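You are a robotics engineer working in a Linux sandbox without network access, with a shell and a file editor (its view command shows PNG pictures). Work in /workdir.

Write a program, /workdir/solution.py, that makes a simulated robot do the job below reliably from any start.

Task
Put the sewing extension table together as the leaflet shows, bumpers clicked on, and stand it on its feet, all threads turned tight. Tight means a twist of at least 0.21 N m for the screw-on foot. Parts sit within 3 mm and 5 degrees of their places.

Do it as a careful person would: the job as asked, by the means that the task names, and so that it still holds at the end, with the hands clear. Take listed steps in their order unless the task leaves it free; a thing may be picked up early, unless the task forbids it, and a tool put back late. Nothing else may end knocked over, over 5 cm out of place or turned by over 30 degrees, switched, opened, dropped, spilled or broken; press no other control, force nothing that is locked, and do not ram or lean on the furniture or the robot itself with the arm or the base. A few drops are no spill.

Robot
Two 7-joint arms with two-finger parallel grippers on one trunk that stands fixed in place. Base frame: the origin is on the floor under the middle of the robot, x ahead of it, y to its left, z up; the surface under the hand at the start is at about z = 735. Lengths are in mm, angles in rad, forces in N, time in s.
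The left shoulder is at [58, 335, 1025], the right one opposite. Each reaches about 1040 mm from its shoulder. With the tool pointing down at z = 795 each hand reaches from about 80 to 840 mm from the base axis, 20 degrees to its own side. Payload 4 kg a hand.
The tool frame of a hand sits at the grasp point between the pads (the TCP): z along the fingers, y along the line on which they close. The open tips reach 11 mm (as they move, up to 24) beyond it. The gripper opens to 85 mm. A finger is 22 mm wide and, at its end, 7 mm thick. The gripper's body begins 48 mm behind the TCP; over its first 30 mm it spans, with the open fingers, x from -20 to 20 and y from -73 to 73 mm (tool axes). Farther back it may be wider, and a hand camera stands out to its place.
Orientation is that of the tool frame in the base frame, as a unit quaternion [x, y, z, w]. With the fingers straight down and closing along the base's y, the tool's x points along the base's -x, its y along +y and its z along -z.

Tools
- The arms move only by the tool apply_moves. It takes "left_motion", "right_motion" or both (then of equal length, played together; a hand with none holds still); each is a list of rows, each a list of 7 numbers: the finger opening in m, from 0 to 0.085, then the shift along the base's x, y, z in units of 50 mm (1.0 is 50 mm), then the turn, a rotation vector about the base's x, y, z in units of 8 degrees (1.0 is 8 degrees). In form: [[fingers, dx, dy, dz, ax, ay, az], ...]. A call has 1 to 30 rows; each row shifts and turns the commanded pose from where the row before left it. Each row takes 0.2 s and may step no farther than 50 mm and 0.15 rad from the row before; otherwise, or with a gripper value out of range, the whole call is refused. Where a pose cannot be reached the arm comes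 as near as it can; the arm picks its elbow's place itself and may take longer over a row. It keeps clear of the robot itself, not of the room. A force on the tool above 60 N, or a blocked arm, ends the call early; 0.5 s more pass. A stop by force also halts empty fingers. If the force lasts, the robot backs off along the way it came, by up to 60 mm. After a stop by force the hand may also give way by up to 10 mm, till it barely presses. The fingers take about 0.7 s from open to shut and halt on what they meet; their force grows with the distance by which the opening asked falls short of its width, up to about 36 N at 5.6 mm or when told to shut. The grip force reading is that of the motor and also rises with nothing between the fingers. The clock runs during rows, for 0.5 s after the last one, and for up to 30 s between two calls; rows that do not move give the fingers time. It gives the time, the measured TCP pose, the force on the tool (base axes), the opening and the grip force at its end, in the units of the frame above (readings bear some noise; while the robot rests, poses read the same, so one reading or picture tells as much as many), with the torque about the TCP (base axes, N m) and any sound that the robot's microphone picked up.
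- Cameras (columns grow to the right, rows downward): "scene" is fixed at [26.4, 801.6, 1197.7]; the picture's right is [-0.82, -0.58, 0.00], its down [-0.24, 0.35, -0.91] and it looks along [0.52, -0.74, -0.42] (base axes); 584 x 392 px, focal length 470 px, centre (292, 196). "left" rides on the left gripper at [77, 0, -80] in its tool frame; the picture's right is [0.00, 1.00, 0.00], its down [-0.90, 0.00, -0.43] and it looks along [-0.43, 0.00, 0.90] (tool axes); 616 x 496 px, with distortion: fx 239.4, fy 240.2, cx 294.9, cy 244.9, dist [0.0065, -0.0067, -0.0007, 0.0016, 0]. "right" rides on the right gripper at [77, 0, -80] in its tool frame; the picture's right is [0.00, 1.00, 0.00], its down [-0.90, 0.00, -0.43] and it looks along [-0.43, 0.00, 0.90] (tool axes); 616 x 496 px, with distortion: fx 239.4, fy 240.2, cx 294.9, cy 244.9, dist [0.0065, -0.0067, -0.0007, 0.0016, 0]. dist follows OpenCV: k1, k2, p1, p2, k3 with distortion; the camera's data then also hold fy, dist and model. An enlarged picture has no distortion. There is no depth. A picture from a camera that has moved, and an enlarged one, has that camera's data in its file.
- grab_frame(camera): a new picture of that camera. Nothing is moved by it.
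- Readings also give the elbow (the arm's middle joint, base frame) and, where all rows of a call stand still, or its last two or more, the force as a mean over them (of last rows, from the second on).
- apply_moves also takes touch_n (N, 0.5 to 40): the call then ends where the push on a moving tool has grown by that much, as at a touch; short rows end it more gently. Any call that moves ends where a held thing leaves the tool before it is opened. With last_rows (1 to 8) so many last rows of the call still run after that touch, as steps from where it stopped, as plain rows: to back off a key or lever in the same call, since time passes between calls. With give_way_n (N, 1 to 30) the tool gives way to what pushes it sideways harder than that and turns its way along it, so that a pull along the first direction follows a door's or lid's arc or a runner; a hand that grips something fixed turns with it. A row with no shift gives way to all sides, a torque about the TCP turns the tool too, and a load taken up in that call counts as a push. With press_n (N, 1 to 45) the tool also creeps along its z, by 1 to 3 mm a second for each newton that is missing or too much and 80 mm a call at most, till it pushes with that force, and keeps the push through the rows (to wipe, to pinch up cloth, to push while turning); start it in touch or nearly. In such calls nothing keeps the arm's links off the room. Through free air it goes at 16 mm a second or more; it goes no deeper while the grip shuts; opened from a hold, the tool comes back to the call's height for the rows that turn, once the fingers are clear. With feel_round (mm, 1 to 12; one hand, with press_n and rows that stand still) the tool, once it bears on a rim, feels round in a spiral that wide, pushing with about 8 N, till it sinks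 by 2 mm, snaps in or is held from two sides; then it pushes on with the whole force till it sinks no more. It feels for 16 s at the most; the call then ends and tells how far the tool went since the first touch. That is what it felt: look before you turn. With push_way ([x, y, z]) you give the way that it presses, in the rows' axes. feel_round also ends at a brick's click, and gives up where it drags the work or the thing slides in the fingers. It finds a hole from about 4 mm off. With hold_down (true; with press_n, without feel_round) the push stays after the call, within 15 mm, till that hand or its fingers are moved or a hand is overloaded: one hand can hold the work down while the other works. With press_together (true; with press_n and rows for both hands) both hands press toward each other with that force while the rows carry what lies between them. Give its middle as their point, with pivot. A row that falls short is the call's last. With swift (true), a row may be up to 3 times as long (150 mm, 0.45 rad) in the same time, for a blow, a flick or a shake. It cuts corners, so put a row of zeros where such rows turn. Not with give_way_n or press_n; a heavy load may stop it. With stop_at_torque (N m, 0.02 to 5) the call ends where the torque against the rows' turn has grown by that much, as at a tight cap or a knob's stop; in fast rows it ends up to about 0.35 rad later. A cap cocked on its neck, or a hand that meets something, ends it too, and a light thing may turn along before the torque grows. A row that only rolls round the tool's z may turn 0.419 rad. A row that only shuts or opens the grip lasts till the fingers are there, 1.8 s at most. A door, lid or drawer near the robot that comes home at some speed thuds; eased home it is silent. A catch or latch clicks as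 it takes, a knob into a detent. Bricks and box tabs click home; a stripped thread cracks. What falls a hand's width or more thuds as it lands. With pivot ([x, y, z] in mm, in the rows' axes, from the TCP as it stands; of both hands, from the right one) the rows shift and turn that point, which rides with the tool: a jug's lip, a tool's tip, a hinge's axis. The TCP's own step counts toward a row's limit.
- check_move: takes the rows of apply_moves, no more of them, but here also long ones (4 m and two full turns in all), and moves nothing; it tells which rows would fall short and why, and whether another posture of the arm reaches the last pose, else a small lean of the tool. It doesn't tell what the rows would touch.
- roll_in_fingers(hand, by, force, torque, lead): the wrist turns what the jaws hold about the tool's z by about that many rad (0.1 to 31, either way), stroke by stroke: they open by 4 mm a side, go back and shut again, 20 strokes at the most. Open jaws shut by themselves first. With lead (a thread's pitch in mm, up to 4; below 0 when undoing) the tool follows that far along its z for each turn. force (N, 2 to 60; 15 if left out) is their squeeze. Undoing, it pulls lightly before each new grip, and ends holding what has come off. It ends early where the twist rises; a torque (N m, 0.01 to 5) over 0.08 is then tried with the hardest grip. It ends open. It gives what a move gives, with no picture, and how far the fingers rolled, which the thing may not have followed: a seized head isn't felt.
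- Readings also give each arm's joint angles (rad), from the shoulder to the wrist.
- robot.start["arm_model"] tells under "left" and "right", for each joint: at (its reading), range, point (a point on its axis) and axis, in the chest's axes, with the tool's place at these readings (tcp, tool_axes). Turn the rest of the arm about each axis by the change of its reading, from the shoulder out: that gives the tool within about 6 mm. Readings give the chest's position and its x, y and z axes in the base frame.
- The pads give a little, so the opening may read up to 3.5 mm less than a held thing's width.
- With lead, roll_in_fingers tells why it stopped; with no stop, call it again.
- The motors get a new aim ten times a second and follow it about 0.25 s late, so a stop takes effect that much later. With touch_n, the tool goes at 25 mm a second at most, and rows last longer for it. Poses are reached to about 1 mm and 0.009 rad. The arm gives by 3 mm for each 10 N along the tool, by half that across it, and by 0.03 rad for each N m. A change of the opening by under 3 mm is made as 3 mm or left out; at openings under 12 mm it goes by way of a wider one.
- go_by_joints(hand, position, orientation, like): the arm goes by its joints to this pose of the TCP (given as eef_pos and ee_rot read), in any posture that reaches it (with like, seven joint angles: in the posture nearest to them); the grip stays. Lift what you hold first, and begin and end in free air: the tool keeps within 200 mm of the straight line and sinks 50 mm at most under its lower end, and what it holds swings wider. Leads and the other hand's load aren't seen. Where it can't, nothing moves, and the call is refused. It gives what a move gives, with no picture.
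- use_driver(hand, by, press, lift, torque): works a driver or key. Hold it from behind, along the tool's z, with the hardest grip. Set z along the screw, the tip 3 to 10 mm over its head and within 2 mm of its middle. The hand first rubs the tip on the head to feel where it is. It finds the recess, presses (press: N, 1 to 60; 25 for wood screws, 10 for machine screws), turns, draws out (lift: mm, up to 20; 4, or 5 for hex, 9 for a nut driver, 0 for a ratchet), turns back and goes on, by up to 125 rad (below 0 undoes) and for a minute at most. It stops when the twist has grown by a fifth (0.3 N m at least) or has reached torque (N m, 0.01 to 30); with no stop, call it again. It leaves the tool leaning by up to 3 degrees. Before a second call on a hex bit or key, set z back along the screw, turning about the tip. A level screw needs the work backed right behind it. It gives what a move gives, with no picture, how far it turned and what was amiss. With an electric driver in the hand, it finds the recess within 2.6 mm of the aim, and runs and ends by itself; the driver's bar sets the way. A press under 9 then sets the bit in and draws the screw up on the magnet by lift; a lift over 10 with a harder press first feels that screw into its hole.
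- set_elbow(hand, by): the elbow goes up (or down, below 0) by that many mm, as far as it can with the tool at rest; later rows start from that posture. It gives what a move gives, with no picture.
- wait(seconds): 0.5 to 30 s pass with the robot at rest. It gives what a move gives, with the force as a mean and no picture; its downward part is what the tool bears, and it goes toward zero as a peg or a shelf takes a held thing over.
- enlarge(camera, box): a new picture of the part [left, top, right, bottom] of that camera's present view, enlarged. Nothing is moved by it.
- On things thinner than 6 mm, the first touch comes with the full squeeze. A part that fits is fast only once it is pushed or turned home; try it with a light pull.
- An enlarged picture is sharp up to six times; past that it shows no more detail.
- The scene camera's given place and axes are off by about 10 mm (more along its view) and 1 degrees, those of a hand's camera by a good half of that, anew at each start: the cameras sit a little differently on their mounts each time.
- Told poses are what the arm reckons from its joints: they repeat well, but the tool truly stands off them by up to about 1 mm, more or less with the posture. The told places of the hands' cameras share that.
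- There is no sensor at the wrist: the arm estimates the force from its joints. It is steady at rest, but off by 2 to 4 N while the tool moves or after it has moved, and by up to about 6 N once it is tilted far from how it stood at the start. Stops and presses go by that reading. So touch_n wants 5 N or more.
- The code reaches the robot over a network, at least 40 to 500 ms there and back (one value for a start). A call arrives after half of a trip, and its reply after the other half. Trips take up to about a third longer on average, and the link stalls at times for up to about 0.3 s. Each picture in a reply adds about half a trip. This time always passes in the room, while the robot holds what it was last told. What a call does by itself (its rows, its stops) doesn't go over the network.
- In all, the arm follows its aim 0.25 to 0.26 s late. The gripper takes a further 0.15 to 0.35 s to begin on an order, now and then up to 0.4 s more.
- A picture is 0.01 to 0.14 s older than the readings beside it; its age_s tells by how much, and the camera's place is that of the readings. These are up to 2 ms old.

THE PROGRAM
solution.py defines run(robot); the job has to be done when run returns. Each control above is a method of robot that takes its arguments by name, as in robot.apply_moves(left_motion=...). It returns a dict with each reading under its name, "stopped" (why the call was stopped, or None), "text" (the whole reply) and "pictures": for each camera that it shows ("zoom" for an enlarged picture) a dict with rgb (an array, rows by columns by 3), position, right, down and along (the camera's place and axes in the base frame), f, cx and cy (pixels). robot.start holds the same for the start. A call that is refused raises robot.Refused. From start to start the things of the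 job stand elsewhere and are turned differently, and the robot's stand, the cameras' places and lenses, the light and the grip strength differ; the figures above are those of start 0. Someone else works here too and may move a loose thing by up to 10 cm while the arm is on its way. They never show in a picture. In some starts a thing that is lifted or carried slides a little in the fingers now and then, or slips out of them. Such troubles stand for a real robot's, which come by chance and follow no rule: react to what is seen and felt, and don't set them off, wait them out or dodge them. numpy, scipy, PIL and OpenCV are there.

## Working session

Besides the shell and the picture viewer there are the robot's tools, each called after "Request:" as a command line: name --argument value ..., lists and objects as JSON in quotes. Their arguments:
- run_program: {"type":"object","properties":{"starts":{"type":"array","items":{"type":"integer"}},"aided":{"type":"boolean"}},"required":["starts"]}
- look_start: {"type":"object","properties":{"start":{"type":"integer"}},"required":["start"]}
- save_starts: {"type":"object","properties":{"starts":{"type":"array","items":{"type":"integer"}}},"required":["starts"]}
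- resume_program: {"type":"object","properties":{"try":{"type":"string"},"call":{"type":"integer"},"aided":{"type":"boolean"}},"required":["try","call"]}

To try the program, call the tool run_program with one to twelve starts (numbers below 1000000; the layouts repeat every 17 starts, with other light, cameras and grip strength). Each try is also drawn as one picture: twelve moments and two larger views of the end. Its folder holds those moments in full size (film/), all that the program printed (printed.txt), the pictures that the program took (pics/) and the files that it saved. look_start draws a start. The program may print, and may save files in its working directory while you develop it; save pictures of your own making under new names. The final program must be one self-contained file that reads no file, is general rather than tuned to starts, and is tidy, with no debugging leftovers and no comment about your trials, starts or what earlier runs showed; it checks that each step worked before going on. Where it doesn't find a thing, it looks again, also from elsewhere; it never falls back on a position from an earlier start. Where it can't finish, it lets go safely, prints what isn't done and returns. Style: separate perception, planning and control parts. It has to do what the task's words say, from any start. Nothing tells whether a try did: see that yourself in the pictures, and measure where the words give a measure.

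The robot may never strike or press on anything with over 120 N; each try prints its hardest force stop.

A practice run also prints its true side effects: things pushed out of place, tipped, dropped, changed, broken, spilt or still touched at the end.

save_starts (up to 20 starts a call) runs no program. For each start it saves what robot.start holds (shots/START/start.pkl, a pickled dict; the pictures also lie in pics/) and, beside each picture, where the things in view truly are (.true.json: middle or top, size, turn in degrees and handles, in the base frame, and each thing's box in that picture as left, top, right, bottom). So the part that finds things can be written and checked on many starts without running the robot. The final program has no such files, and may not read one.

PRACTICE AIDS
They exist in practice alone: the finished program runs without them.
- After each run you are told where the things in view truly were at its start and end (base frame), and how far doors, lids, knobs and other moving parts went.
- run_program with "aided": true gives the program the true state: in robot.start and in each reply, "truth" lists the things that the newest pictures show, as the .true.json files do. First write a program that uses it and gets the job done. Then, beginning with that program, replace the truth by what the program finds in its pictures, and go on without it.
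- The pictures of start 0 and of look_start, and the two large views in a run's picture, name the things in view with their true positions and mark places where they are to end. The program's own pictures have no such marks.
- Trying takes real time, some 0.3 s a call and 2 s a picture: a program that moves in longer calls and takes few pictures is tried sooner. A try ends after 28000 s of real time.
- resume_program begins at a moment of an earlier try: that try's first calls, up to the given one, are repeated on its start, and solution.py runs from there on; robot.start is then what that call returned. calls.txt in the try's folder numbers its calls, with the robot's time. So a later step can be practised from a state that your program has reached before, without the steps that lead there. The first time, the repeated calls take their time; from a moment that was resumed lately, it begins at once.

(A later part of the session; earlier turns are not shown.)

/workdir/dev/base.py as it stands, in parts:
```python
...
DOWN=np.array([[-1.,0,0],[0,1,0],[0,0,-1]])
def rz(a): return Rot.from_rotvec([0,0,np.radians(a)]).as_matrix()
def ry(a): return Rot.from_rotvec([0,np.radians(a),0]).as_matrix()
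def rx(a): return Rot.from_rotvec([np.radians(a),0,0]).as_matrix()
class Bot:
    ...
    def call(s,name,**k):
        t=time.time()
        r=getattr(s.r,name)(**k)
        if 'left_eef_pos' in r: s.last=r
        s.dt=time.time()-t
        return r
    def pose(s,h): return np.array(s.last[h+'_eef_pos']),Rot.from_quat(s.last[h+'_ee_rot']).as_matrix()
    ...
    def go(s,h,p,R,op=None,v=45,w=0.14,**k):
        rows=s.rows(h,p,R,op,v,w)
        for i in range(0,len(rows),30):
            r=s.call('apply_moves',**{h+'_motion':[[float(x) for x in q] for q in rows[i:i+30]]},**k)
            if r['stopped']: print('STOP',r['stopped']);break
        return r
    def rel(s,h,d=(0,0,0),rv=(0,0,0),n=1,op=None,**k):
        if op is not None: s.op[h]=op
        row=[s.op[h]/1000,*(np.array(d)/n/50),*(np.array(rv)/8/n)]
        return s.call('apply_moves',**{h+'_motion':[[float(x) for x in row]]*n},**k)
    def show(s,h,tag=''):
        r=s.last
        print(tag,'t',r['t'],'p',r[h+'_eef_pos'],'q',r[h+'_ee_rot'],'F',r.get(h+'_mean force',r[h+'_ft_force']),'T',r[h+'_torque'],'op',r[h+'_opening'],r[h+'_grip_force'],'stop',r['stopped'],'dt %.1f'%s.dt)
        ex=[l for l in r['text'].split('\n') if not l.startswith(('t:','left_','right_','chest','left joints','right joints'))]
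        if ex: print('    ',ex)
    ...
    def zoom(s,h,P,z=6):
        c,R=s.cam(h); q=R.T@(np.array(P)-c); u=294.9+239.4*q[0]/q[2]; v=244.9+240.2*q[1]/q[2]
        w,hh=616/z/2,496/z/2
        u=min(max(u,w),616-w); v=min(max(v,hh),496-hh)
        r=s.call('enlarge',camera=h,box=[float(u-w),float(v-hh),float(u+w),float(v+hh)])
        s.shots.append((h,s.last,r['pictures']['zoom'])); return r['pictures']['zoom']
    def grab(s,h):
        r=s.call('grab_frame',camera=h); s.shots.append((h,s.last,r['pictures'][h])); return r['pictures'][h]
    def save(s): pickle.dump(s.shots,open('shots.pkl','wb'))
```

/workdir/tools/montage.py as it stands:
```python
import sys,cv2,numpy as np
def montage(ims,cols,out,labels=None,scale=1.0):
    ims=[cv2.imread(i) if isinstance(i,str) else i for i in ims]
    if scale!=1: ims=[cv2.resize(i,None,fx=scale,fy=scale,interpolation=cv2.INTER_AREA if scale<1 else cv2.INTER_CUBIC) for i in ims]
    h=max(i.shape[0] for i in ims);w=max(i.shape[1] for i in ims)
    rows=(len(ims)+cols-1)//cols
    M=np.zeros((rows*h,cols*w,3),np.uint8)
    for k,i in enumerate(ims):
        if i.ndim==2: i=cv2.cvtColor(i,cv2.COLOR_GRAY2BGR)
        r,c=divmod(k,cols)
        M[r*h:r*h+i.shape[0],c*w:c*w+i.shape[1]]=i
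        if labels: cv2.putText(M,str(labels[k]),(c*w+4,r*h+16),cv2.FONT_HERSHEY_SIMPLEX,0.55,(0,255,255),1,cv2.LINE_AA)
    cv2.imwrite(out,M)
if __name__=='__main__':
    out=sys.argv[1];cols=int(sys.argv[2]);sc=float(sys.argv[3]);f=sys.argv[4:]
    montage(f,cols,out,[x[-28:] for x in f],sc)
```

View /workdir/view/m.png

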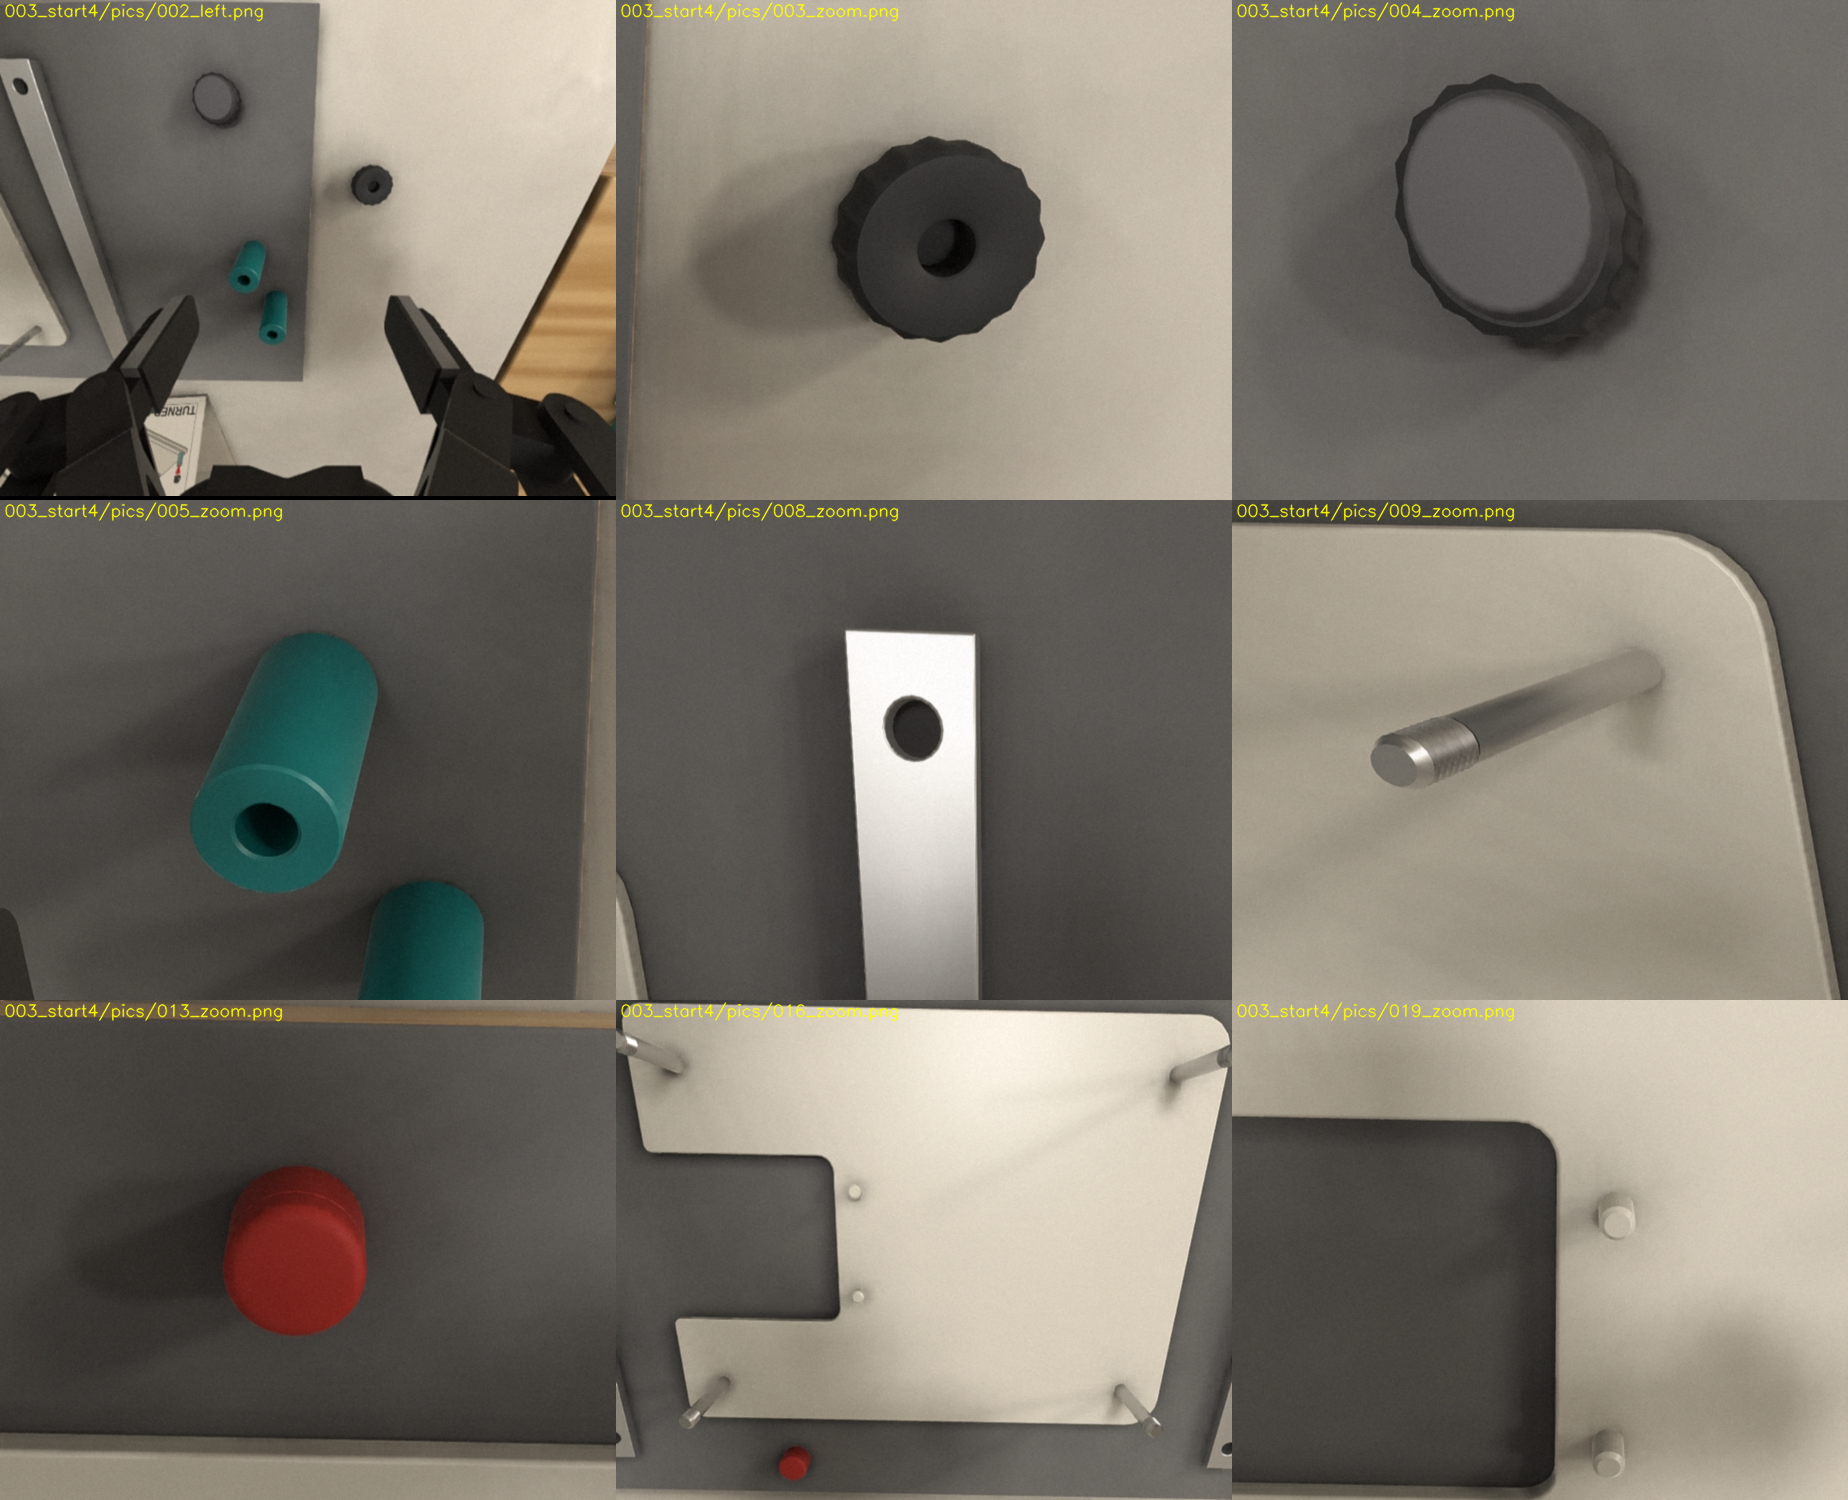

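View /workdir/view/m2.png

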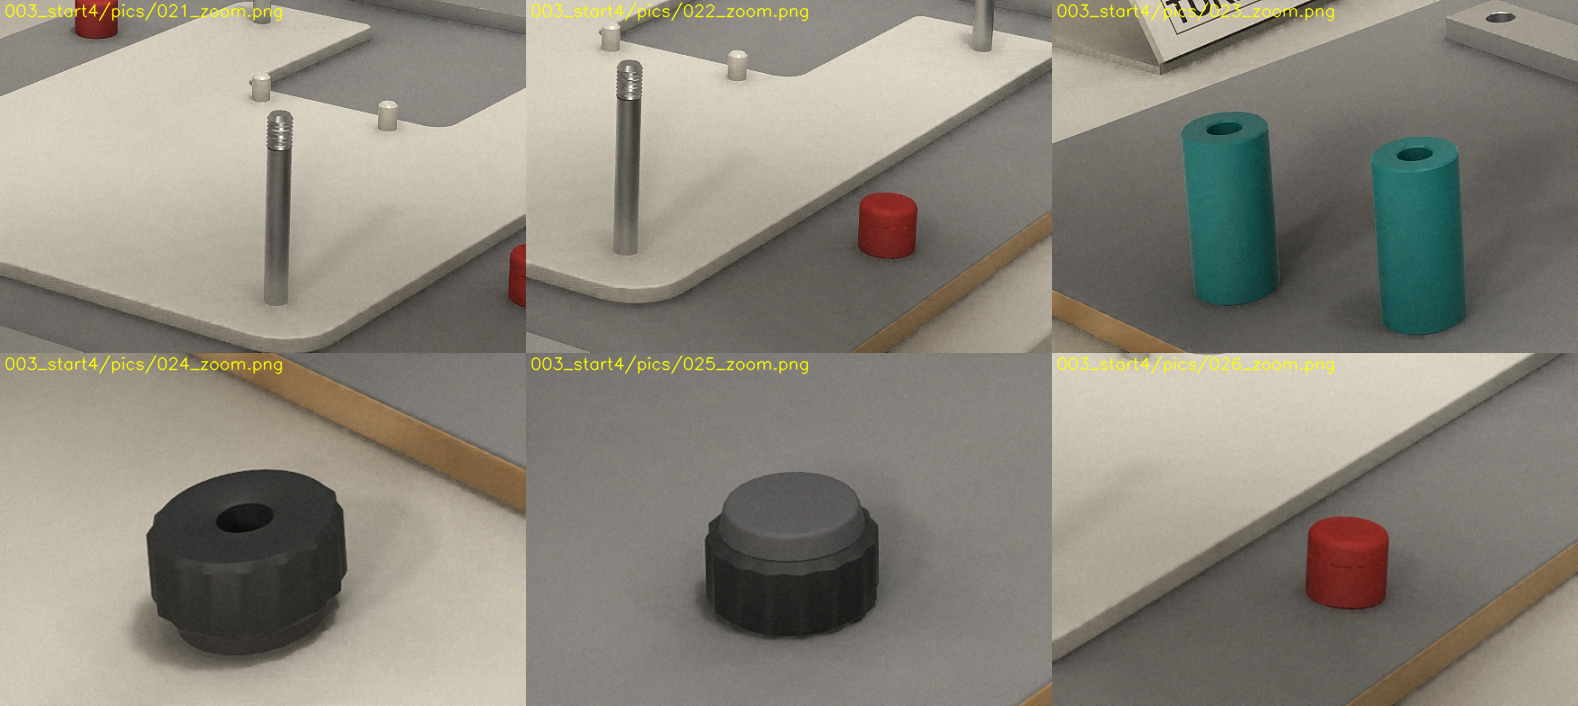

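```bash
cd /workdir
python3 - <<'E'
import pickle,numpy as np
from scipy.spatial.transform import Rotation as Rot
np.set_printoptions(precision=2,suppress=True,linewidth=200)
for s in range(17):
    d=pickle.load(open(f'shots/{s}/start.pkl','rb'))
    o=[]
    for h in('left','right'):
        p=d['pictures'][h];R=Rot.from_quat(d[h+'_ee_rot']).as_matrix()
        Rc=np.array([p['right'],p['down'],p['along']]).T
        o.append(f"{R.T@(p['position']-d[h+'_eef_pos'])} {np.degrees(np.arctan2(*(R.T@p['along'])[[0,2]])):.1f} f{p['f']} {p['cx']} {p['cy']} j7 {d[h+'_joint angles'][6]}")
    print(s,*o,d['pictures']['left']['rgb'].shape,d['pictures']['left']['dist'][:2]*100,d['pictures']['scene']['f'])
E
cat > solution.py <<'E'
import sys; sys.path.insert(0,'/workdir/dev')
from base import *
def run(robot):
    b=Bot(robot)
    b.go('right',[400,-350,1050],DOWN)
    h='left'
    C=np.array([490,94,749.])
    Rp=rz(-91)
    for yaw,z in ((0,950),(40,960),(80,930),(120,900),(170,950)):
        R=rz(-yaw)@DOWN
        p=C+[0,0,z-749]-R[:,0]*20
        b.go(h,p,R); b.show(h); print(b.last['left_joint angles'],b.last.get("left joints allow a turn about the tool's z of"))
        b.call('wait',seconds=0.5)
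        b.grab(h)
        for q in ([125,85,0],[-125,85,0],[125,-85,0],[-125,-85,0],[60,0,0]):
            b.zoom(h,C+Rp@q,4)
    for yaw,t in ((90,rx(25)),(90,rx(-25)),(90,ry(25)),(90,ry(-25))):
        R=t@rz(-yaw)@DOWN
        p=C-R[:,2]*170-R[:,0]*30
        b.go(h,p,R); b.show(h); print(b.last['left_joint angles'])
        b.call('wait',seconds=0.5)
        b.grab(h)
        for q in ([125,85,0],[-125,85,0],[125,-85,0],[-125,-85,0],[60,0,0]):
            b.zoom(h,C+Rp@q,4)
    b.save()
E
```

```text
0 [ 76.7   0.4 -80.6] -25.5 f239.4 294.9 244.9 j7 2.735 [ 77.7    0.41 -79.  ] -25.6 f239.4 294.9 244.9 j7 2.524 (496, 616, 3) [ 0.65 -0.67] 470.3
1 [ 77.2   -0.05 -80.2 ] -25.5 f239.4 294.9 244.9 j7 2.522 [ 76.76  -0.35 -79.25] -25.5 f239.4 294.9 244.9 j7 2.501 (496, 616, 3) [ 0.65 -0.67] 529.8
2 [ 76.7   0.3 -80.2] -25.5 f239.4 294.9 244.9 j7 2.609 [ 77.44   0.6  -79.06] -25.4 f239.4 294.9 244.9 j7 2.346 (496, 616, 3) [ 0.65 -0.67] 538.5
3 [ 77.28  -0.08 -80.31] -25.5 f239.4 294.9 244.9 j7 2.527 [ 76.34  -0.09 -79.25] -25.5 f239.4 294.9 244.9 j7 2.367 (496, 616, 3) [ 0.65 -0.67] 538.5
4 [ 77.04   0.01 -80.25] -25.5 f239.4 294.9 244.9 j7 -2.468 [ 76.4  -0.2 -79.3] -25.6 f239.4 294.9 244.9 j7 2.491 (496, 616, 3) [ 0.65 -0.67] 519.6
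5 [ 76.74   0.55 -79.95] -25.5 f239.4 294.9 244.9 j7 2.501 [ 77.4   0.  -79.2] -25.5 f239.4 294.9 244.9 j7 2.506 (496, 616, 3) [ 0.65 -0.67] 483.2
6 [ 76.8   0.  -80.1] -25.4 f239.4 294.9 244.9 j7 2.506 [ 77.24   0.55 -79.45] -25.4 f239.4 294.9 244.9 j7 2.581 (496, 616, 3) [ 0.65 -0.67] 401.0
7 [ 76.96   0.35 -80.15] -25.5 f239.4 294.9 244.9 j7 -2.44 [ 77.2  -0.5 -79.3] -25.5 f239.4 294.9 244.9 j7 2.431 (496, 616, 3) [ 0.65 -0.67] 447.1
8 [ 77.    0.2 -80.3] -25.5 f239.4 294.9 244.9 j7 -2.665 [ 76.84  -0.71 -79.35] -25.6 f239.4 294.9 244.9 j7 2.436 (496, 616, 3) [ 0.65 -0.67] 533.8
9 [ 76.9   0.2 -80.4] -25.4 f239.4 294.9 244.9 j7 -2.398 [ 77.4  -1.  -79.4] -25.4 f239.4 294.9 244.9 j7 2.349 (496, 616, 3) [ 0.65 -0.67] 538.5
10 [ 77.24   0.35 -80.45] -25.4 f239.4 294.9 244.9 j7 -2.457 [ 76.9   -0.39 -79.1 ] -25.5 f239.4 294.9 244.9 j7 2.335 (496, 616, 3) [ 0.65 -0.67] 315.3
11 [ 77.24   0.   -80.55] -25.5 f239.4 294.9 244.9 j7 2.356 [ 76.84  -0.66 -79.45] -25.6 f239.4 294.9 244.9 j7 2.358 (496, 616, 3) [ 0.65 -0.67] 411.9
12 [ 76.8   -0.05 -80.3 ] -25.5 f239.4 294.9 244.9 j7 2.784 [ 77.    0.4 -79.4] -25.5 f239.4 294.9 244.9 j7 2.47 (496, 616, 3) [ 0.65 -0.67] 529.6
13 [ 76.8    0.05 -80.3 ] -25.4 f239.4 294.9 244.9 j7 2.417 [ 76.8    0.55 -79.2 ] -25.4 f239.4 294.9 244.9 j7 2.494 (496, 616, 3) [ 0.65 -0.67] 538.5
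14 [ 77.2    0.25 -80.1 ] -25.5 f239.4 294.9 244.9 j7 -2.548 [ 76.9   -0.45 -79.5 ] -25.5 f239.4 294.9 244.9 j7 2.34 (496, 616, 3) [ 0.65 -0.67] 459.6
15 [ 77.9  -0.5 -79.7] -25.4 f239.4 294.9 244.9 j7 2.532 [ 76.56   0.55 -79.35] -25.5 f239.4 294.9 244.9 j7 2.412 (496, 616, 3) [ 0.65 -0.67] 494.4
16 [ 76.7   0.2 -79.9] -25.5 f239.4 294.9 244.9 j7 2.149 [ 77.54   0.   -79.46] -25.5 f239.4 294.9 244.9 j7 2.438 (496, 616, 3) [ 0.65 -0.67] 501.9
```

Request:
run_program --starts '[4]' --aided true

```text
start 4: the program ran to its end; ended at 51 s after 73 calls; force stops 0; side effects: none; picture: runs/004_start4/film.png
truly, at the start (base frame, mm): extension table top middle [490.0, 94.0, 778.0], turned -91.0 degrees; table brace middle [494.0, 299.0, 748.0], turned -2.0 degrees; table brace middle [486.0, -111.0, 748.0], turned 0.0 degrees; table leg middle [545.0, 463.0, 767.0], turned -78.0 degrees; table leg middle [346.0, -24.0, 767.0], turned 142.0 degrees; table leg middle [492.0, 445.0, 767.0], turned -37.0 degrees; table leg middle [502.0, -184.0, 767.0], turned 139.0 degrees; red bumper middle [349.0, 158.0, 752.0], turned -144.0 degrees; red bumper middle [630.0, 7.0, 752.0], turned -172.0 degrees; screw-on foot middle [434.0, 541.0, 744.0], turned 73.0 degrees; screw-on foot middle [338.0, -167.0, 753.0], turned -115.0 degrees; screw-on foot middle [378.0, 431.0, 753.0], turned -134.0 degrees; screw-on foot middle [375.0, -255.0, 753.0], turned 101.0 degrees; assembly board middle [490.0, 94.0, 739.0], turned -91.0 degrees; leaflet middle [816.0, 168.0, 868.0], turned -84.0 degrees
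truly, at the end (base frame, mm): extension table top middle [490.0, 94.0, 778.0], turned -91.0 degrees; table brace middle [494.0, 299.0, 748.0], turned -2.0 degrees; table brace middle [486.0, -111.0, 748.0], turned 0.0 degrees; table leg middle [545.0, 463.0, 767.0], turned -78.0 degrees; table leg middle [346.0, -24.0, 767.0], turned 142.0 degrees; table leg middle [492.0, 445.0, 767.0], turned -37.0 degrees; table leg middle [502.0, -184.0, 767.0], turned 139.0 degrees; red bumper middle [349.0, 158.0, 752.0], turned -144.0 degrees; red bumper middle [630.0, 7.0, 752.0], turned -172.0 degrees; screw-on foot middle [434.0, 541.0, 744.0], turned 73.0 degrees; screw-on foot middle [338.0, -167.0, 753.0], turned -115.0 degrees; screw-on foot middle [378.0, 431.0, 753.0], turned -134.0 degrees; screw-on foot middle [375.0, -255.0, 753.0], turned 101.0 degrees; assembly board middle [490.0, 94.0, 739.0], turned -91.0 degrees; leaflet middle [816.0, 168.0, 868.0], turned -84.0 degrees
 t 5.8 p [510.4, 95.2, 950.2] q [0.001, 1.0, 0.0, 0.001] F [-1.1, 0.7, 0.9] T [-0.02, 0.05, 0.16] op 85.2 0.0 stop None dt 1.4
[1.1, 0.77, 1.171, 1.457, -0.71, 1.381, -3.042] [6.283, -0.175]
 t 11.2 p [504.4, 80.2, 959.7] q [0.341, 0.94, 0.0, 0.0] F [-1.3, 0.1, -0.4] T [0.13, -0.3, 0.14] op 85.2 0.0 stop None dt 1.3
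[1.063, 0.691, 1.002, 1.429, -0.585, 1.339, -2.482] [6.283, -0.873]
 t 16.2 p [493.5, 74.5, 930.2] q [0.643, 0.766, -0.001, -0.002] F [-1.1, 0.8, -0.6] T [-0.13, -0.2, 0.07] op 85.2 0.0 stop None dt 1.0
[1.012, 0.658, 0.826, 1.499, -0.501, 1.21, -1.857] [6.109, -1.571]
 t 21.1 p [479.7, 77.0, 899.5] q [0.867, 0.498, 0.002, 0.001] F [-0.9, 1.6, -0.6] T [-0.13, -0.19, 0.24] op 85.2 0.0 stop None dt 1.0
[0.93, 0.616, 0.621, 1.599, -0.396, 1.052, -1.241] [5.585, -2.443]
 t 26.5 p [470.3, 90.8, 949.6] q [0.996, 0.085, -0.003, 0.001] F [-2.0, 0.7, -0.4] T [-0.07, -0.3, 0.07] op 85.2 0.3 stop None dt 1.1
[0.806, 0.497, 0.435, 1.56, -0.227, 1.14, -0.49] [4.712, -3.316]
 t 32.5 p [489.9, -5.8, 890.6] q [0.69, 0.69, 0.155, -0.154] F [-3.1, 1.1, 0.0] T [-0.24, -0.21, -0.29] op 85.2 0.1 stop None dt 1.5
[1.148, 1.03, 0.841, 0.995, -0.316, 1.573, -2.066]
 t 37.7 p [489.6, 138.9, 915.9] q [0.69, 0.691, -0.152, 0.153] F [-2.4, 0.4, 0.2] T [-0.03, -0.31, 0.33] op 85.2 0.0 stop None dt 1.0
[0.531, 0.515, 0.567, 1.81, -0.836, 1.058, -1.108]
 t 42.5 p [562.1, 64.2, 903.9] q [0.69, 0.691, -0.153, -0.152] F [-1.4, 1.3, 0.2] T [-0.32, -0.02, 0.14] op 85.2 0.1 stop None dt 1.0
[0.541, 1.112, 0.576, 0.607, -0.614, 1.929, -1.812]
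 t 48.1 p [417.9, 63.8, 903.2] q [0.691, 0.69, 0.153, 0.151] F [-1.3, 0.0, -0.9] T [-0.06, -0.19, 0.06] op 85.2 0.1 stop None dt 1.2
[1.689, 0.569, 1.183, 2.1, -0.564, 0.497, -1.777]
```

```bash
cd /workdir; cat > dev/geom0.py <<'E'
import pickle,numpy as np,cv2,sys
from scipy.spatial.transform import Rotation as Rot
from scipy.optimize import least_squares
from scipy import ndimage
np.set_printoptions(precision=2,suppress=True,linewidth=200)
S=pickle.load(open('/workdir/runs/004_start4/shots.pkl','rb'))
for h,r,p in S[::6]:
    Rc=np.array([p['right'],p['down'],p['along']]).T
    R=Rot.from_quat(r[h+'_ee_rot']).as_matrix()
    print(R.T@(p['position']-r[h+'_eef_pos']),p['position'],r[h+'_eef_pos'])
for h,r,p in S[:6]: print(p['position'],p['along']*100,p['f'],p['cx'],p['cy'],p['rgb'].shape)
def proj(p,P,d=np.zeros(6)):
    Rc=np.array([p['right'],p['down'],p['along']]).T
    c=p['position']+Rc@d[:3]; Rc=Rc@Rot.from_rotvec(d[3:]).as_matrix()
    q=(P-c)@Rc; x,y=q[...,0]/q[...,2],q[...,1]/q[...,2]
    if 'dist' in p:
        k1,k2,p1,p2,k3=p['dist']; r2=x*x+y*y; k=1+k1*r2+k2*r2*r2
        x,y=x*k+2*p1*x*y+p2*(r2+2*x*x),y*k+p1*(r2+2*y*y)+2*p2*x*y
    return np.stack([p['cx']+p['f']*x,p['cy']+p.get('fy',p['f'])*y],-1)
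if __name__=='__main__':
    Rp=Rot.from_rotvec([0,0,np.radians(-91)]).as_matrix()
    X,Y=np.meshgrid(np.arange(-170,170,.33333),np.arange(130,-130,-.33333))
    P=np.stack([X,Y,0*X],-1)@Rp.T+[490,94,749]
    p=S[12][2]; uv=proj(p,P).astype('f4')
    im=cv2.remap(p['rgb'],uv[...,0],uv[...,1],cv2.INTER_CUBIC)[...,::-1].copy()
    for x in range(-150,151,50): cv2.line(im,(int((x+170)*3),0),(int((x+170)*3),780),(255,0,0),1)
    for y in range(-100,101,50): cv2.line(im,(0,int((130-y)*3)),(1020,int((130-y)*3)),(255,0,0),1)
    cv2.imwrite('/workdir/view/m.png',im)
E
python3 dev/geom0.py
```

```text
[ 77.14  -0.35 -80.25] [ 433.    95.  1030.2] [510.3, 95.2, 950.1]
[ 76.8   -0.37 -80.2 ] [ 445.2  129.2 1040. ] [504.5, 80.4, 959.8]
[ 76.8   -0.52 -79.86] [ 479.9  149.8 1010.4] [493.7, 74.4, 930.4]
[ 76.65  -0.21 -80.21] [517.7 143.3 979.9] [479.8, 76.9, 899.5]
[ 76.58   0.38 -80.37] [ 546.   103.4 1029.5] [470.0, 90.6, 949.6]
[ 76.85  -0.11 -80.52] [489.8  29.8 996.2] [489.8, -5.7, 890.7]
[ 76.84   0.07 -80.09] [489.3 242.  955.9] [489.4, 138.7, 915.3]
[ 76.62  -0.57 -80.34] [595.4 141.7 976.4] [562.3, 64.5, 903.8]
[ 76.67  -0.48 -80.15] [384.6 140.1 976. ] [418.3, 63.6, 903.1]
[ 433.    95.  1030.2] [ 43.23   0.01 -90.17] 239.4 294.9 244.9 (496, 616, 3)
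[ 433.    95.  1030.2] [ 43.23   0.01 -90.17] 955.0 696.8 236.1 (500, 616, 3)
[ 433.    95.  1030.2] [ 43.23   0.   -90.17] 962.7 -64.0 225.6 (500, 616, 3)
[ 433.    95.  1030.2] [ 43.23   0.01 -90.17] 945.8 803.7 837.7 (500, 616, 3)
[ 433.    95.  1030.2] [ 43.23   0.   -90.17] 957.7 -185.6 823.8 (500, 616, 3)
[ 433.    95.  1030.2] [ 43.23   0.01 -90.17] 957.1 519.3 495.1 (500, 616, 3)
```

View /workdir/view/m.png

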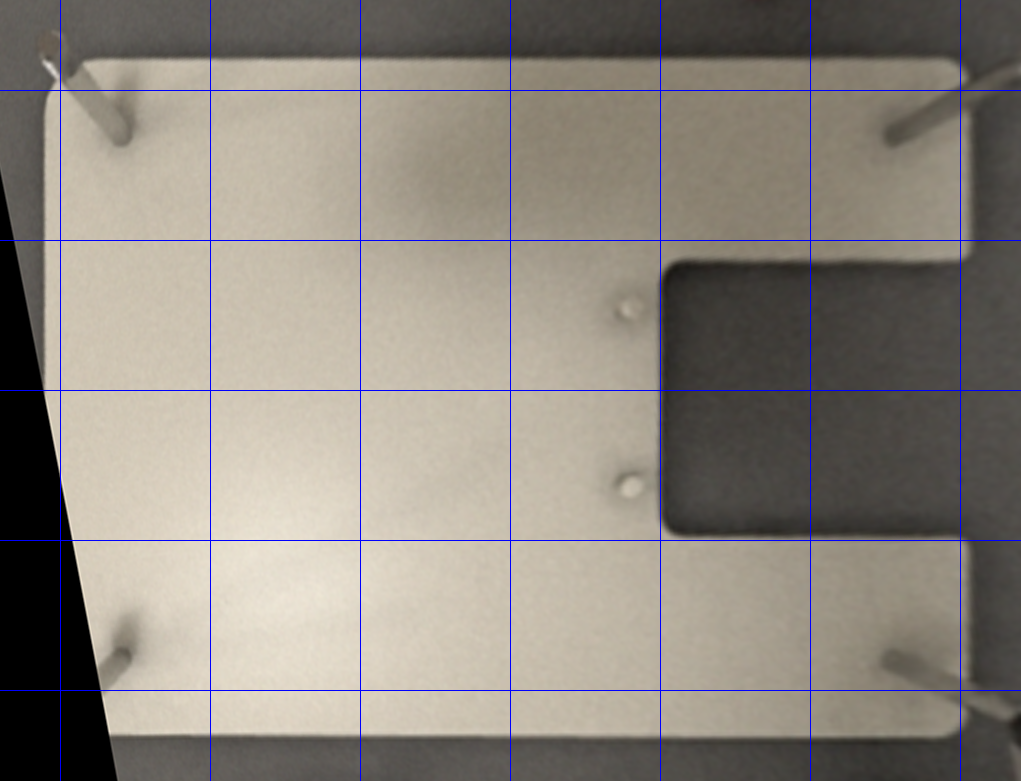

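```bash
cd /workdir; cat > dev/vis0.py <<'E'
import numpy as np,cv2
from scipy.spatial.transform import Rotation as Rot
from scipy.optimize import least_squares
from scipy import ndimage
def rotv(v): return Rot.from_rotvec(v).as_matrix()
def rz(a): return rotv([0,0,np.radians(a)])
class View:
    def __init__(s,pic,d=np.zeros(6)):
        s.pic=pic; s.rgb=pic['rgb']; s.gray=s.rgb.astype('f4').mean(2)
        R=np.array([pic['right'],pic['down'],pic['along']],float).T
        u,_,vt=np.linalg.svd(R); s.R0=u@vt; s.p0=np.array(pic['position'],float)
        s.f=np.array([pic['f'],pic.get('fy',pic['f'])]); s.c=np.array([pic['cx'],pic['cy']])-0.5
        s.dist=pic.get('dist'); s.set(d)
    def set(s,d):
        s.p=s.p0+s.R0@d[:3]; s.R=s.R0@rotv(d[3:6])
    def project(s,P):
        q=(P-s.p)@s.R; z=np.maximum(q[...,2],1e-3); x,y=q[...,0]/z,q[...,1]/z
        if s.dist is not None:
            k1,k2,p1,p2,k3=s.dist; r2=np.minimum(x*x+y*y,4); k=1+k1*r2+k2*r2*r2
            x,y=x*k+2*p1*x*y+p2*(r2+2*x*x),y*k+p1*(r2+2*y*y)+2*p2*x*y
        return np.stack([x,y],-1)*s.f+s.c
    def inside(s,uv,m=3):
        h,w=s.gray.shape; return (uv[...,0]>m)&(uv[...,0]<w-1-m)&(uv[...,1]>m)&(uv[...,1]<h-1-m)
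def sample(im,uv):
    uv=uv.astype('f4'); sh=uv.shape[:-1]; u=uv.reshape(sh[0],-1,2)
    o=cv2.remap(im,u[...,0],u[...,1],cv2.INTER_LINEAR,borderMode=cv2.BORDER_REPLICATE)
    return o.reshape(sh+im.shape[2:])
def search(v,P,T,N,reach,pol=-1,im=None,minc=4):
    uv=v.project(P); t=v.project(P+T*.1)-uv; t/=np.linalg.norm(t,axis=1)[:,None]+1e-9
    n=np.stack([t[:,1],-t[:,0]],1); dn=((v.project(P+N*.1)-uv)*n).sum(1); n*=np.sign(dn)[:,None]
    s=np.arange(-reach-2,reach+2.1,.5)
    g=uv[:,None,None]+n[:,None,None]*s[None,:,None,None]+t[:,None,None]*np.array([-2,-1,0,1,2])[None,None,:,None]
    pr=sample(v.gray if im is None else im,g).mean(2)
    d=ndimage.gaussian_filter1d(pr,1.6,axis=1,order=1)*2
    d=(d*pol if pol else abs(d))[:,3:-3]; s=s[3:-3]
    k=d.argmax(1); kk=np.clip(k,1,len(s)-2); i=np.arange(len(k))
    a,b,c=d[i,kk-1],d[i,kk],d[i,kk+1]
    off=s[kk]+.5*np.clip(.5*(a-c)/np.minimum(a-2*b+c,-1e-6),-1,1)
    e=uv+n*off[:,None]
    ok=(k==kk)&(b>minc)&v.inside(e)&v.inside(uv)
    return e,n,ok,b
E
cat > dev/geom1.py <<'E'
import pickle,sys
from vis0 import *
np.set_printoptions(precision=2,suppress=True,linewidth=200)
S=pickle.load(open('/workdir/runs/004_start4/shots.pkl','rb'))
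V=[View(p) for h,r,p in S]
def outline(sh):
    L,W,nx,nw=sh
    segs=[((-132,W),(132,W)),((132,-W),(-132,-W)),((-L,-92),(-L,92)),((L,92),(L,52)),((L,-52),(L,-92)),((144,nw),(60,nw)),((nx,35),(nx,-35)),((60,-nw),(144,-nw))]
    P=[];T=[]
    for (a,b),n in zip(segs,(66,66,46,10,10,21,18,21)):
        a,b=np.array(a+(0.,)),np.array(b+(0.,)); P.append(np.linspace(a,b,n)); T.append(np.tile((b-a)/np.linalg.norm(b-a),(n,1)))
    P=np.vstack(P);T=np.vstack(T); return P,T,np.cross([0,0,1],T)
x=np.array([0,0,0,0,0,0,490,94,749,-91,150,110,50,45.])
def model(x):
    P,T,N=outline(x[10:14]); R=rz(x[9]); return P@R.T+x[6:9],T@R.T,N@R.T
def run(x,free,reaches,sel):
  for reach in reaches:
    P,T,N=model(x); M=[]
    for k,v in enumerate(V):
        if not sel(k): continue
        v.set(x[:6]); hid=((v.p-P)*N).sum(1)<0
        sc=v.f[0]/240
        e,n,ok,b=search(v,P,T,N,max(3,reach*sc)); ok&=hid
        M.append((k,v,ok,e[ok],n[ok],np.linalg.norm(P[ok]-v.p,axis=1)/v.f[0]))
    def res(y,split=False):
        z=x.copy(); z[free]=y; P,_,_=model(z); o=[]
        for k,v,ok,e,n,w in M:
            v.set(z[:6]); o.append(((v.project(P[ok])-e)*n).sum(1)*w)
        return o if split else np.concatenate(o)
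    r=least_squares(res,x[free],loss='cauchy',f_scale=max(.2,reach/8),x_scale='jac'); x=x.copy(); x[free]=r.x
  o=res(x[free],True)
  print(x[:3],np.degrees(x[3:6]),x[6:],'mad',np.median(abs(np.concatenate(o))))
  return x,M,o
x,M,o=run(x,[0,1,2,3,4,5,6,7,9],[10,6,3,2],lambda k:k%6==0)
x,M,o=run(x,[0,1,2,3,4,5,6,7,9],[2,1],lambda k:k%6)
x,M,o=run(x,[0,1,2,3,4,5,6,7,8,9],[1],lambda k:k%6)
x,M,o=run(x,list(range(14)),[1],lambda k:k%6)
np.save('/workdir/dev/x4.npy',x)
for g in range(9): run(x,[6,7,8,9],[1],lambda k:k%6 and k//6==g)
E
cd dev; time python3 geom1.py
```

```text
[2.45 0.87 8.01] [ 0.33 -0.27  0.26] [489.88  94.31 749.   -91.4  150.   110.    50.    45.  ] mad 0.12723620732563914
[2.53 1.02 7.73] [ 0.31 -0.3   0.31] [489.89  94.27 749.   -91.45 150.   110.    50.    45.  ] mad 0.1194617760676035
[2.58 1.25 7.31] [ 0.32 -0.29  0.27] [489.89  94.29 749.5  -91.41 150.   110.    50.    45.  ] mad 0.10334257797435194
[2.57 0.9  8.33] [ 0.31 -0.29  0.25] [489.89  94.28 749.55 -91.4  149.34 109.52  49.73  44.91] mad 0.09862464478299185
[2.57 0.9  8.33] [ 0.31 -0.29  0.25] [489.86  94.44 749.63 -91.39 149.34 109.52  49.73  44.91] mad 0.03287499188959743
[2.57 0.9  8.33] [ 0.31 -0.29  0.25] [490.02  94.17 749.61 -91.39 149.34 109.52  49.73  44.91] mad 0.04027169569923034
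[2.57 0.9  8.33] [ 0.31 -0.29  0.25] [489.92  94.18 749.33 -91.37 149.34 109.52  49.73  44.91] mad 0.023726291839173304
[2.57 0.9  8.33] [ 0.31 -0.29  0.25] [489.78  94.23 749.52 -91.41 149.34 109.52  49.73  44.91] mad 0.031209410064576813
[2.57 0.9  8.33] [ 0.31 -0.29  0.25] [489.96  94.27 749.6  -91.41 149.34 109.52  49.73  44.91] mad 0.050988490807256634
[2.57 0.9  8.33] [ 0.31 -0.29  0.25] [489.93  94.23 749.61 -91.36 149.34 109.52  49.73  44.91] mad 0.06647375952202966
[2.57 0.9  8.33] [ 0.31 -0.29  0.25] [489.88  94.15 749.34 -91.41 149.34 109.52  49.73  44.91] mad 0.03441781135032531
[2.57 0.9  8.33] [ 0.31 -0.29  0.25] [489.88  94.53 749.69 -91.39 149.34 109.52  49.73  44.91] mad 0.047710919041424674
[2.57 0.9  8.33] [ 0.31 -0.29  0.25] [489.78  94.16 749.69 -91.39 149.34 109.52  49.73  44.91] mad 0.05312338956794355
real	0m1.704s
user	0m2.649s
sys	0m0.096s
```

```bash
cd /workdir/dev; cat > geom2.py <<'E'
import pickle,sys
sys.path.insert(0,'/workdir/tools')
from montage import montage
from vis0 import *
S=pickle.load(open('/workdir/runs/004_start4/shots.pkl','rb'))
x=np.array([2.58,1.25,7.31,*np.radians([.32,-.29,.27])]); c=np.array([489.89,94.29,749.5]); R=rz(-91.41)
V=[View(p,x) for h,r,p in S]
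ims=[]
X,Y=np.meshgrid(np.arange(-8,8,.1)+.05,np.arange(8,-8,-.1)-.05)
for q in ([125,85,62],[-125,85,62],[125,-85,62],[-125,-85,62],[40,29,9],[40,-29,9]):
    n=0
    for k,v in enumerate(V):
        if k%6==0: continue
        P=(np.stack([X,Y,0*X],-1)+q)@R.T+c
        uv=v.project(P)
        if v.inside(uv).mean()>.8 and n<8:
            im=sample(v.rgb,uv)[...,::-1].copy(); cv2.circle(im,(80,80),28,(0,0,255),1); cv2.circle(im,(80,80),1,(0,0,255),1); ims.append(im); n+=1
    ims+= [np.zeros((160,160,3),'u1')]*(8-n)
montage(ims,8,'/workdir/view/m.png')
E
python3 geom2.py
```

```text
(no output)
```

View /workdir/view/m.png

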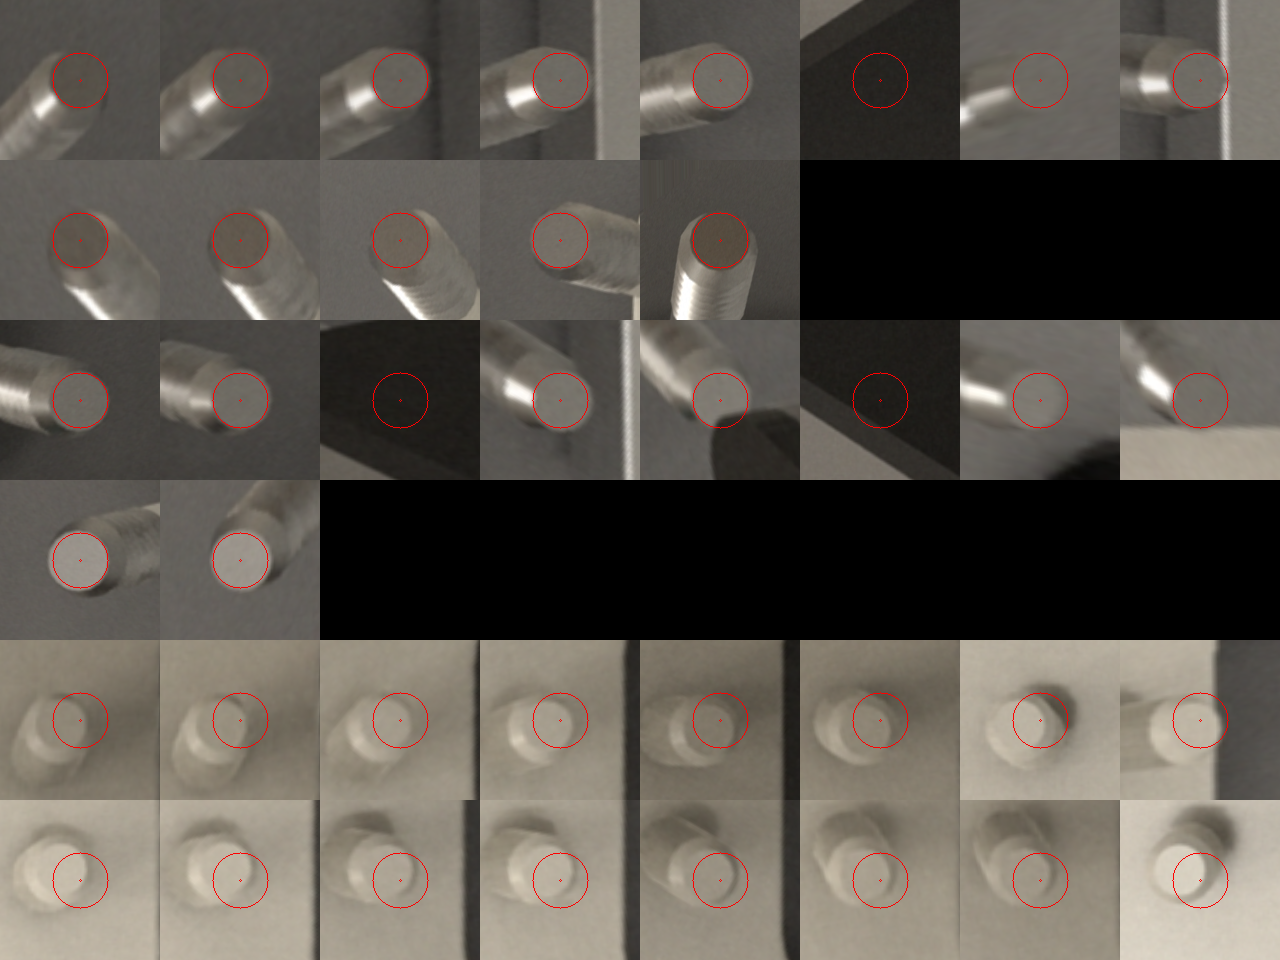

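```bash
cd /workdir
cat > solution.py <<'E'
import sys; sys.path.insert(0,'/workdir/dev')
from base import *
def run(robot):
    b=Bot(robot)
    b.go('right',[400,-350,1050],DOWN)
    h='left'
    C=np.array([489.89,94.29,749.5]); Rp=rz(-91.41)
    R=rz(-90)@DOWN
    b.go(h,[420,370,850],R); b.show(h)
    for op in (0,20,30,45,60,85):
        b.go(h,[430,370,775],R,op=op); b.call('wait',seconds=.5); b.show(h,'above %d'%op)
        b.rel(h,(0,0,-25),n=20,touch_n=6); b.show(h,'touch')
        b.call('wait',seconds=.5); b.show(h,' wait')
        if op==0:
            b.rel(h,(0,0,-3),n=2); b.show(h,'  -3')
            b.rel(h,(0,0,0),n=3); b.show(h,'  0')
            b.rel(h,(0,0,-3),n=2); b.show(h,'  -3')
            b.rel(h,(0,0,0),n=3); b.show(h,'  0')
            b.rel(h,(0,0,3),n=2); b.show(h,'  +3')
        b.rel(h,(0,0,10),n=1); b.show(h,'  +10')
    b.go(h,[420,370,880],R,op=40)
    b.go(h,[349,158,880],R); b.go(h,[349,158,800],R);b.go(h,[349,158,771],R,v=10); b.show(h,'at')
    b.rel(h,op=0); b.show(h,'shut')
    b.rel(h,n=3); b.show(h,'shut')
    b.rel(h,(0,0,100),n=4); b.show(h,'lift'); b.grab(h); b.zoom(h,b.pose(h)[0]+[0,0,-20],5)
    P=C+Rp@[38,28,0]
    b.go(h,P+[0,0,110],R); b.go(h,P+[0,0,42],R,v=20); b.go(h,P+[0,0,42],R); b.show(h,'over');b.zoom(h,b.pose(h)[0]+[0,0,-20],5)
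    for i in range(14):
        b.rel(h,(0,0,-2),n=2); b.show(h,'dn')
        if b.last[h+'_ft_force'][2]>45: break
    b.zoom(h,b.pose(h)[0]+[0,0,-20],5)
    b.rel(h,(0,0,8),n=2); b.show(h,'up')
    b.rel(h,op=35); b.rel(h,(0,0,40),n=2);b.zoom(h,P,5)
    b.save()
E
```

```text
(no output)
```

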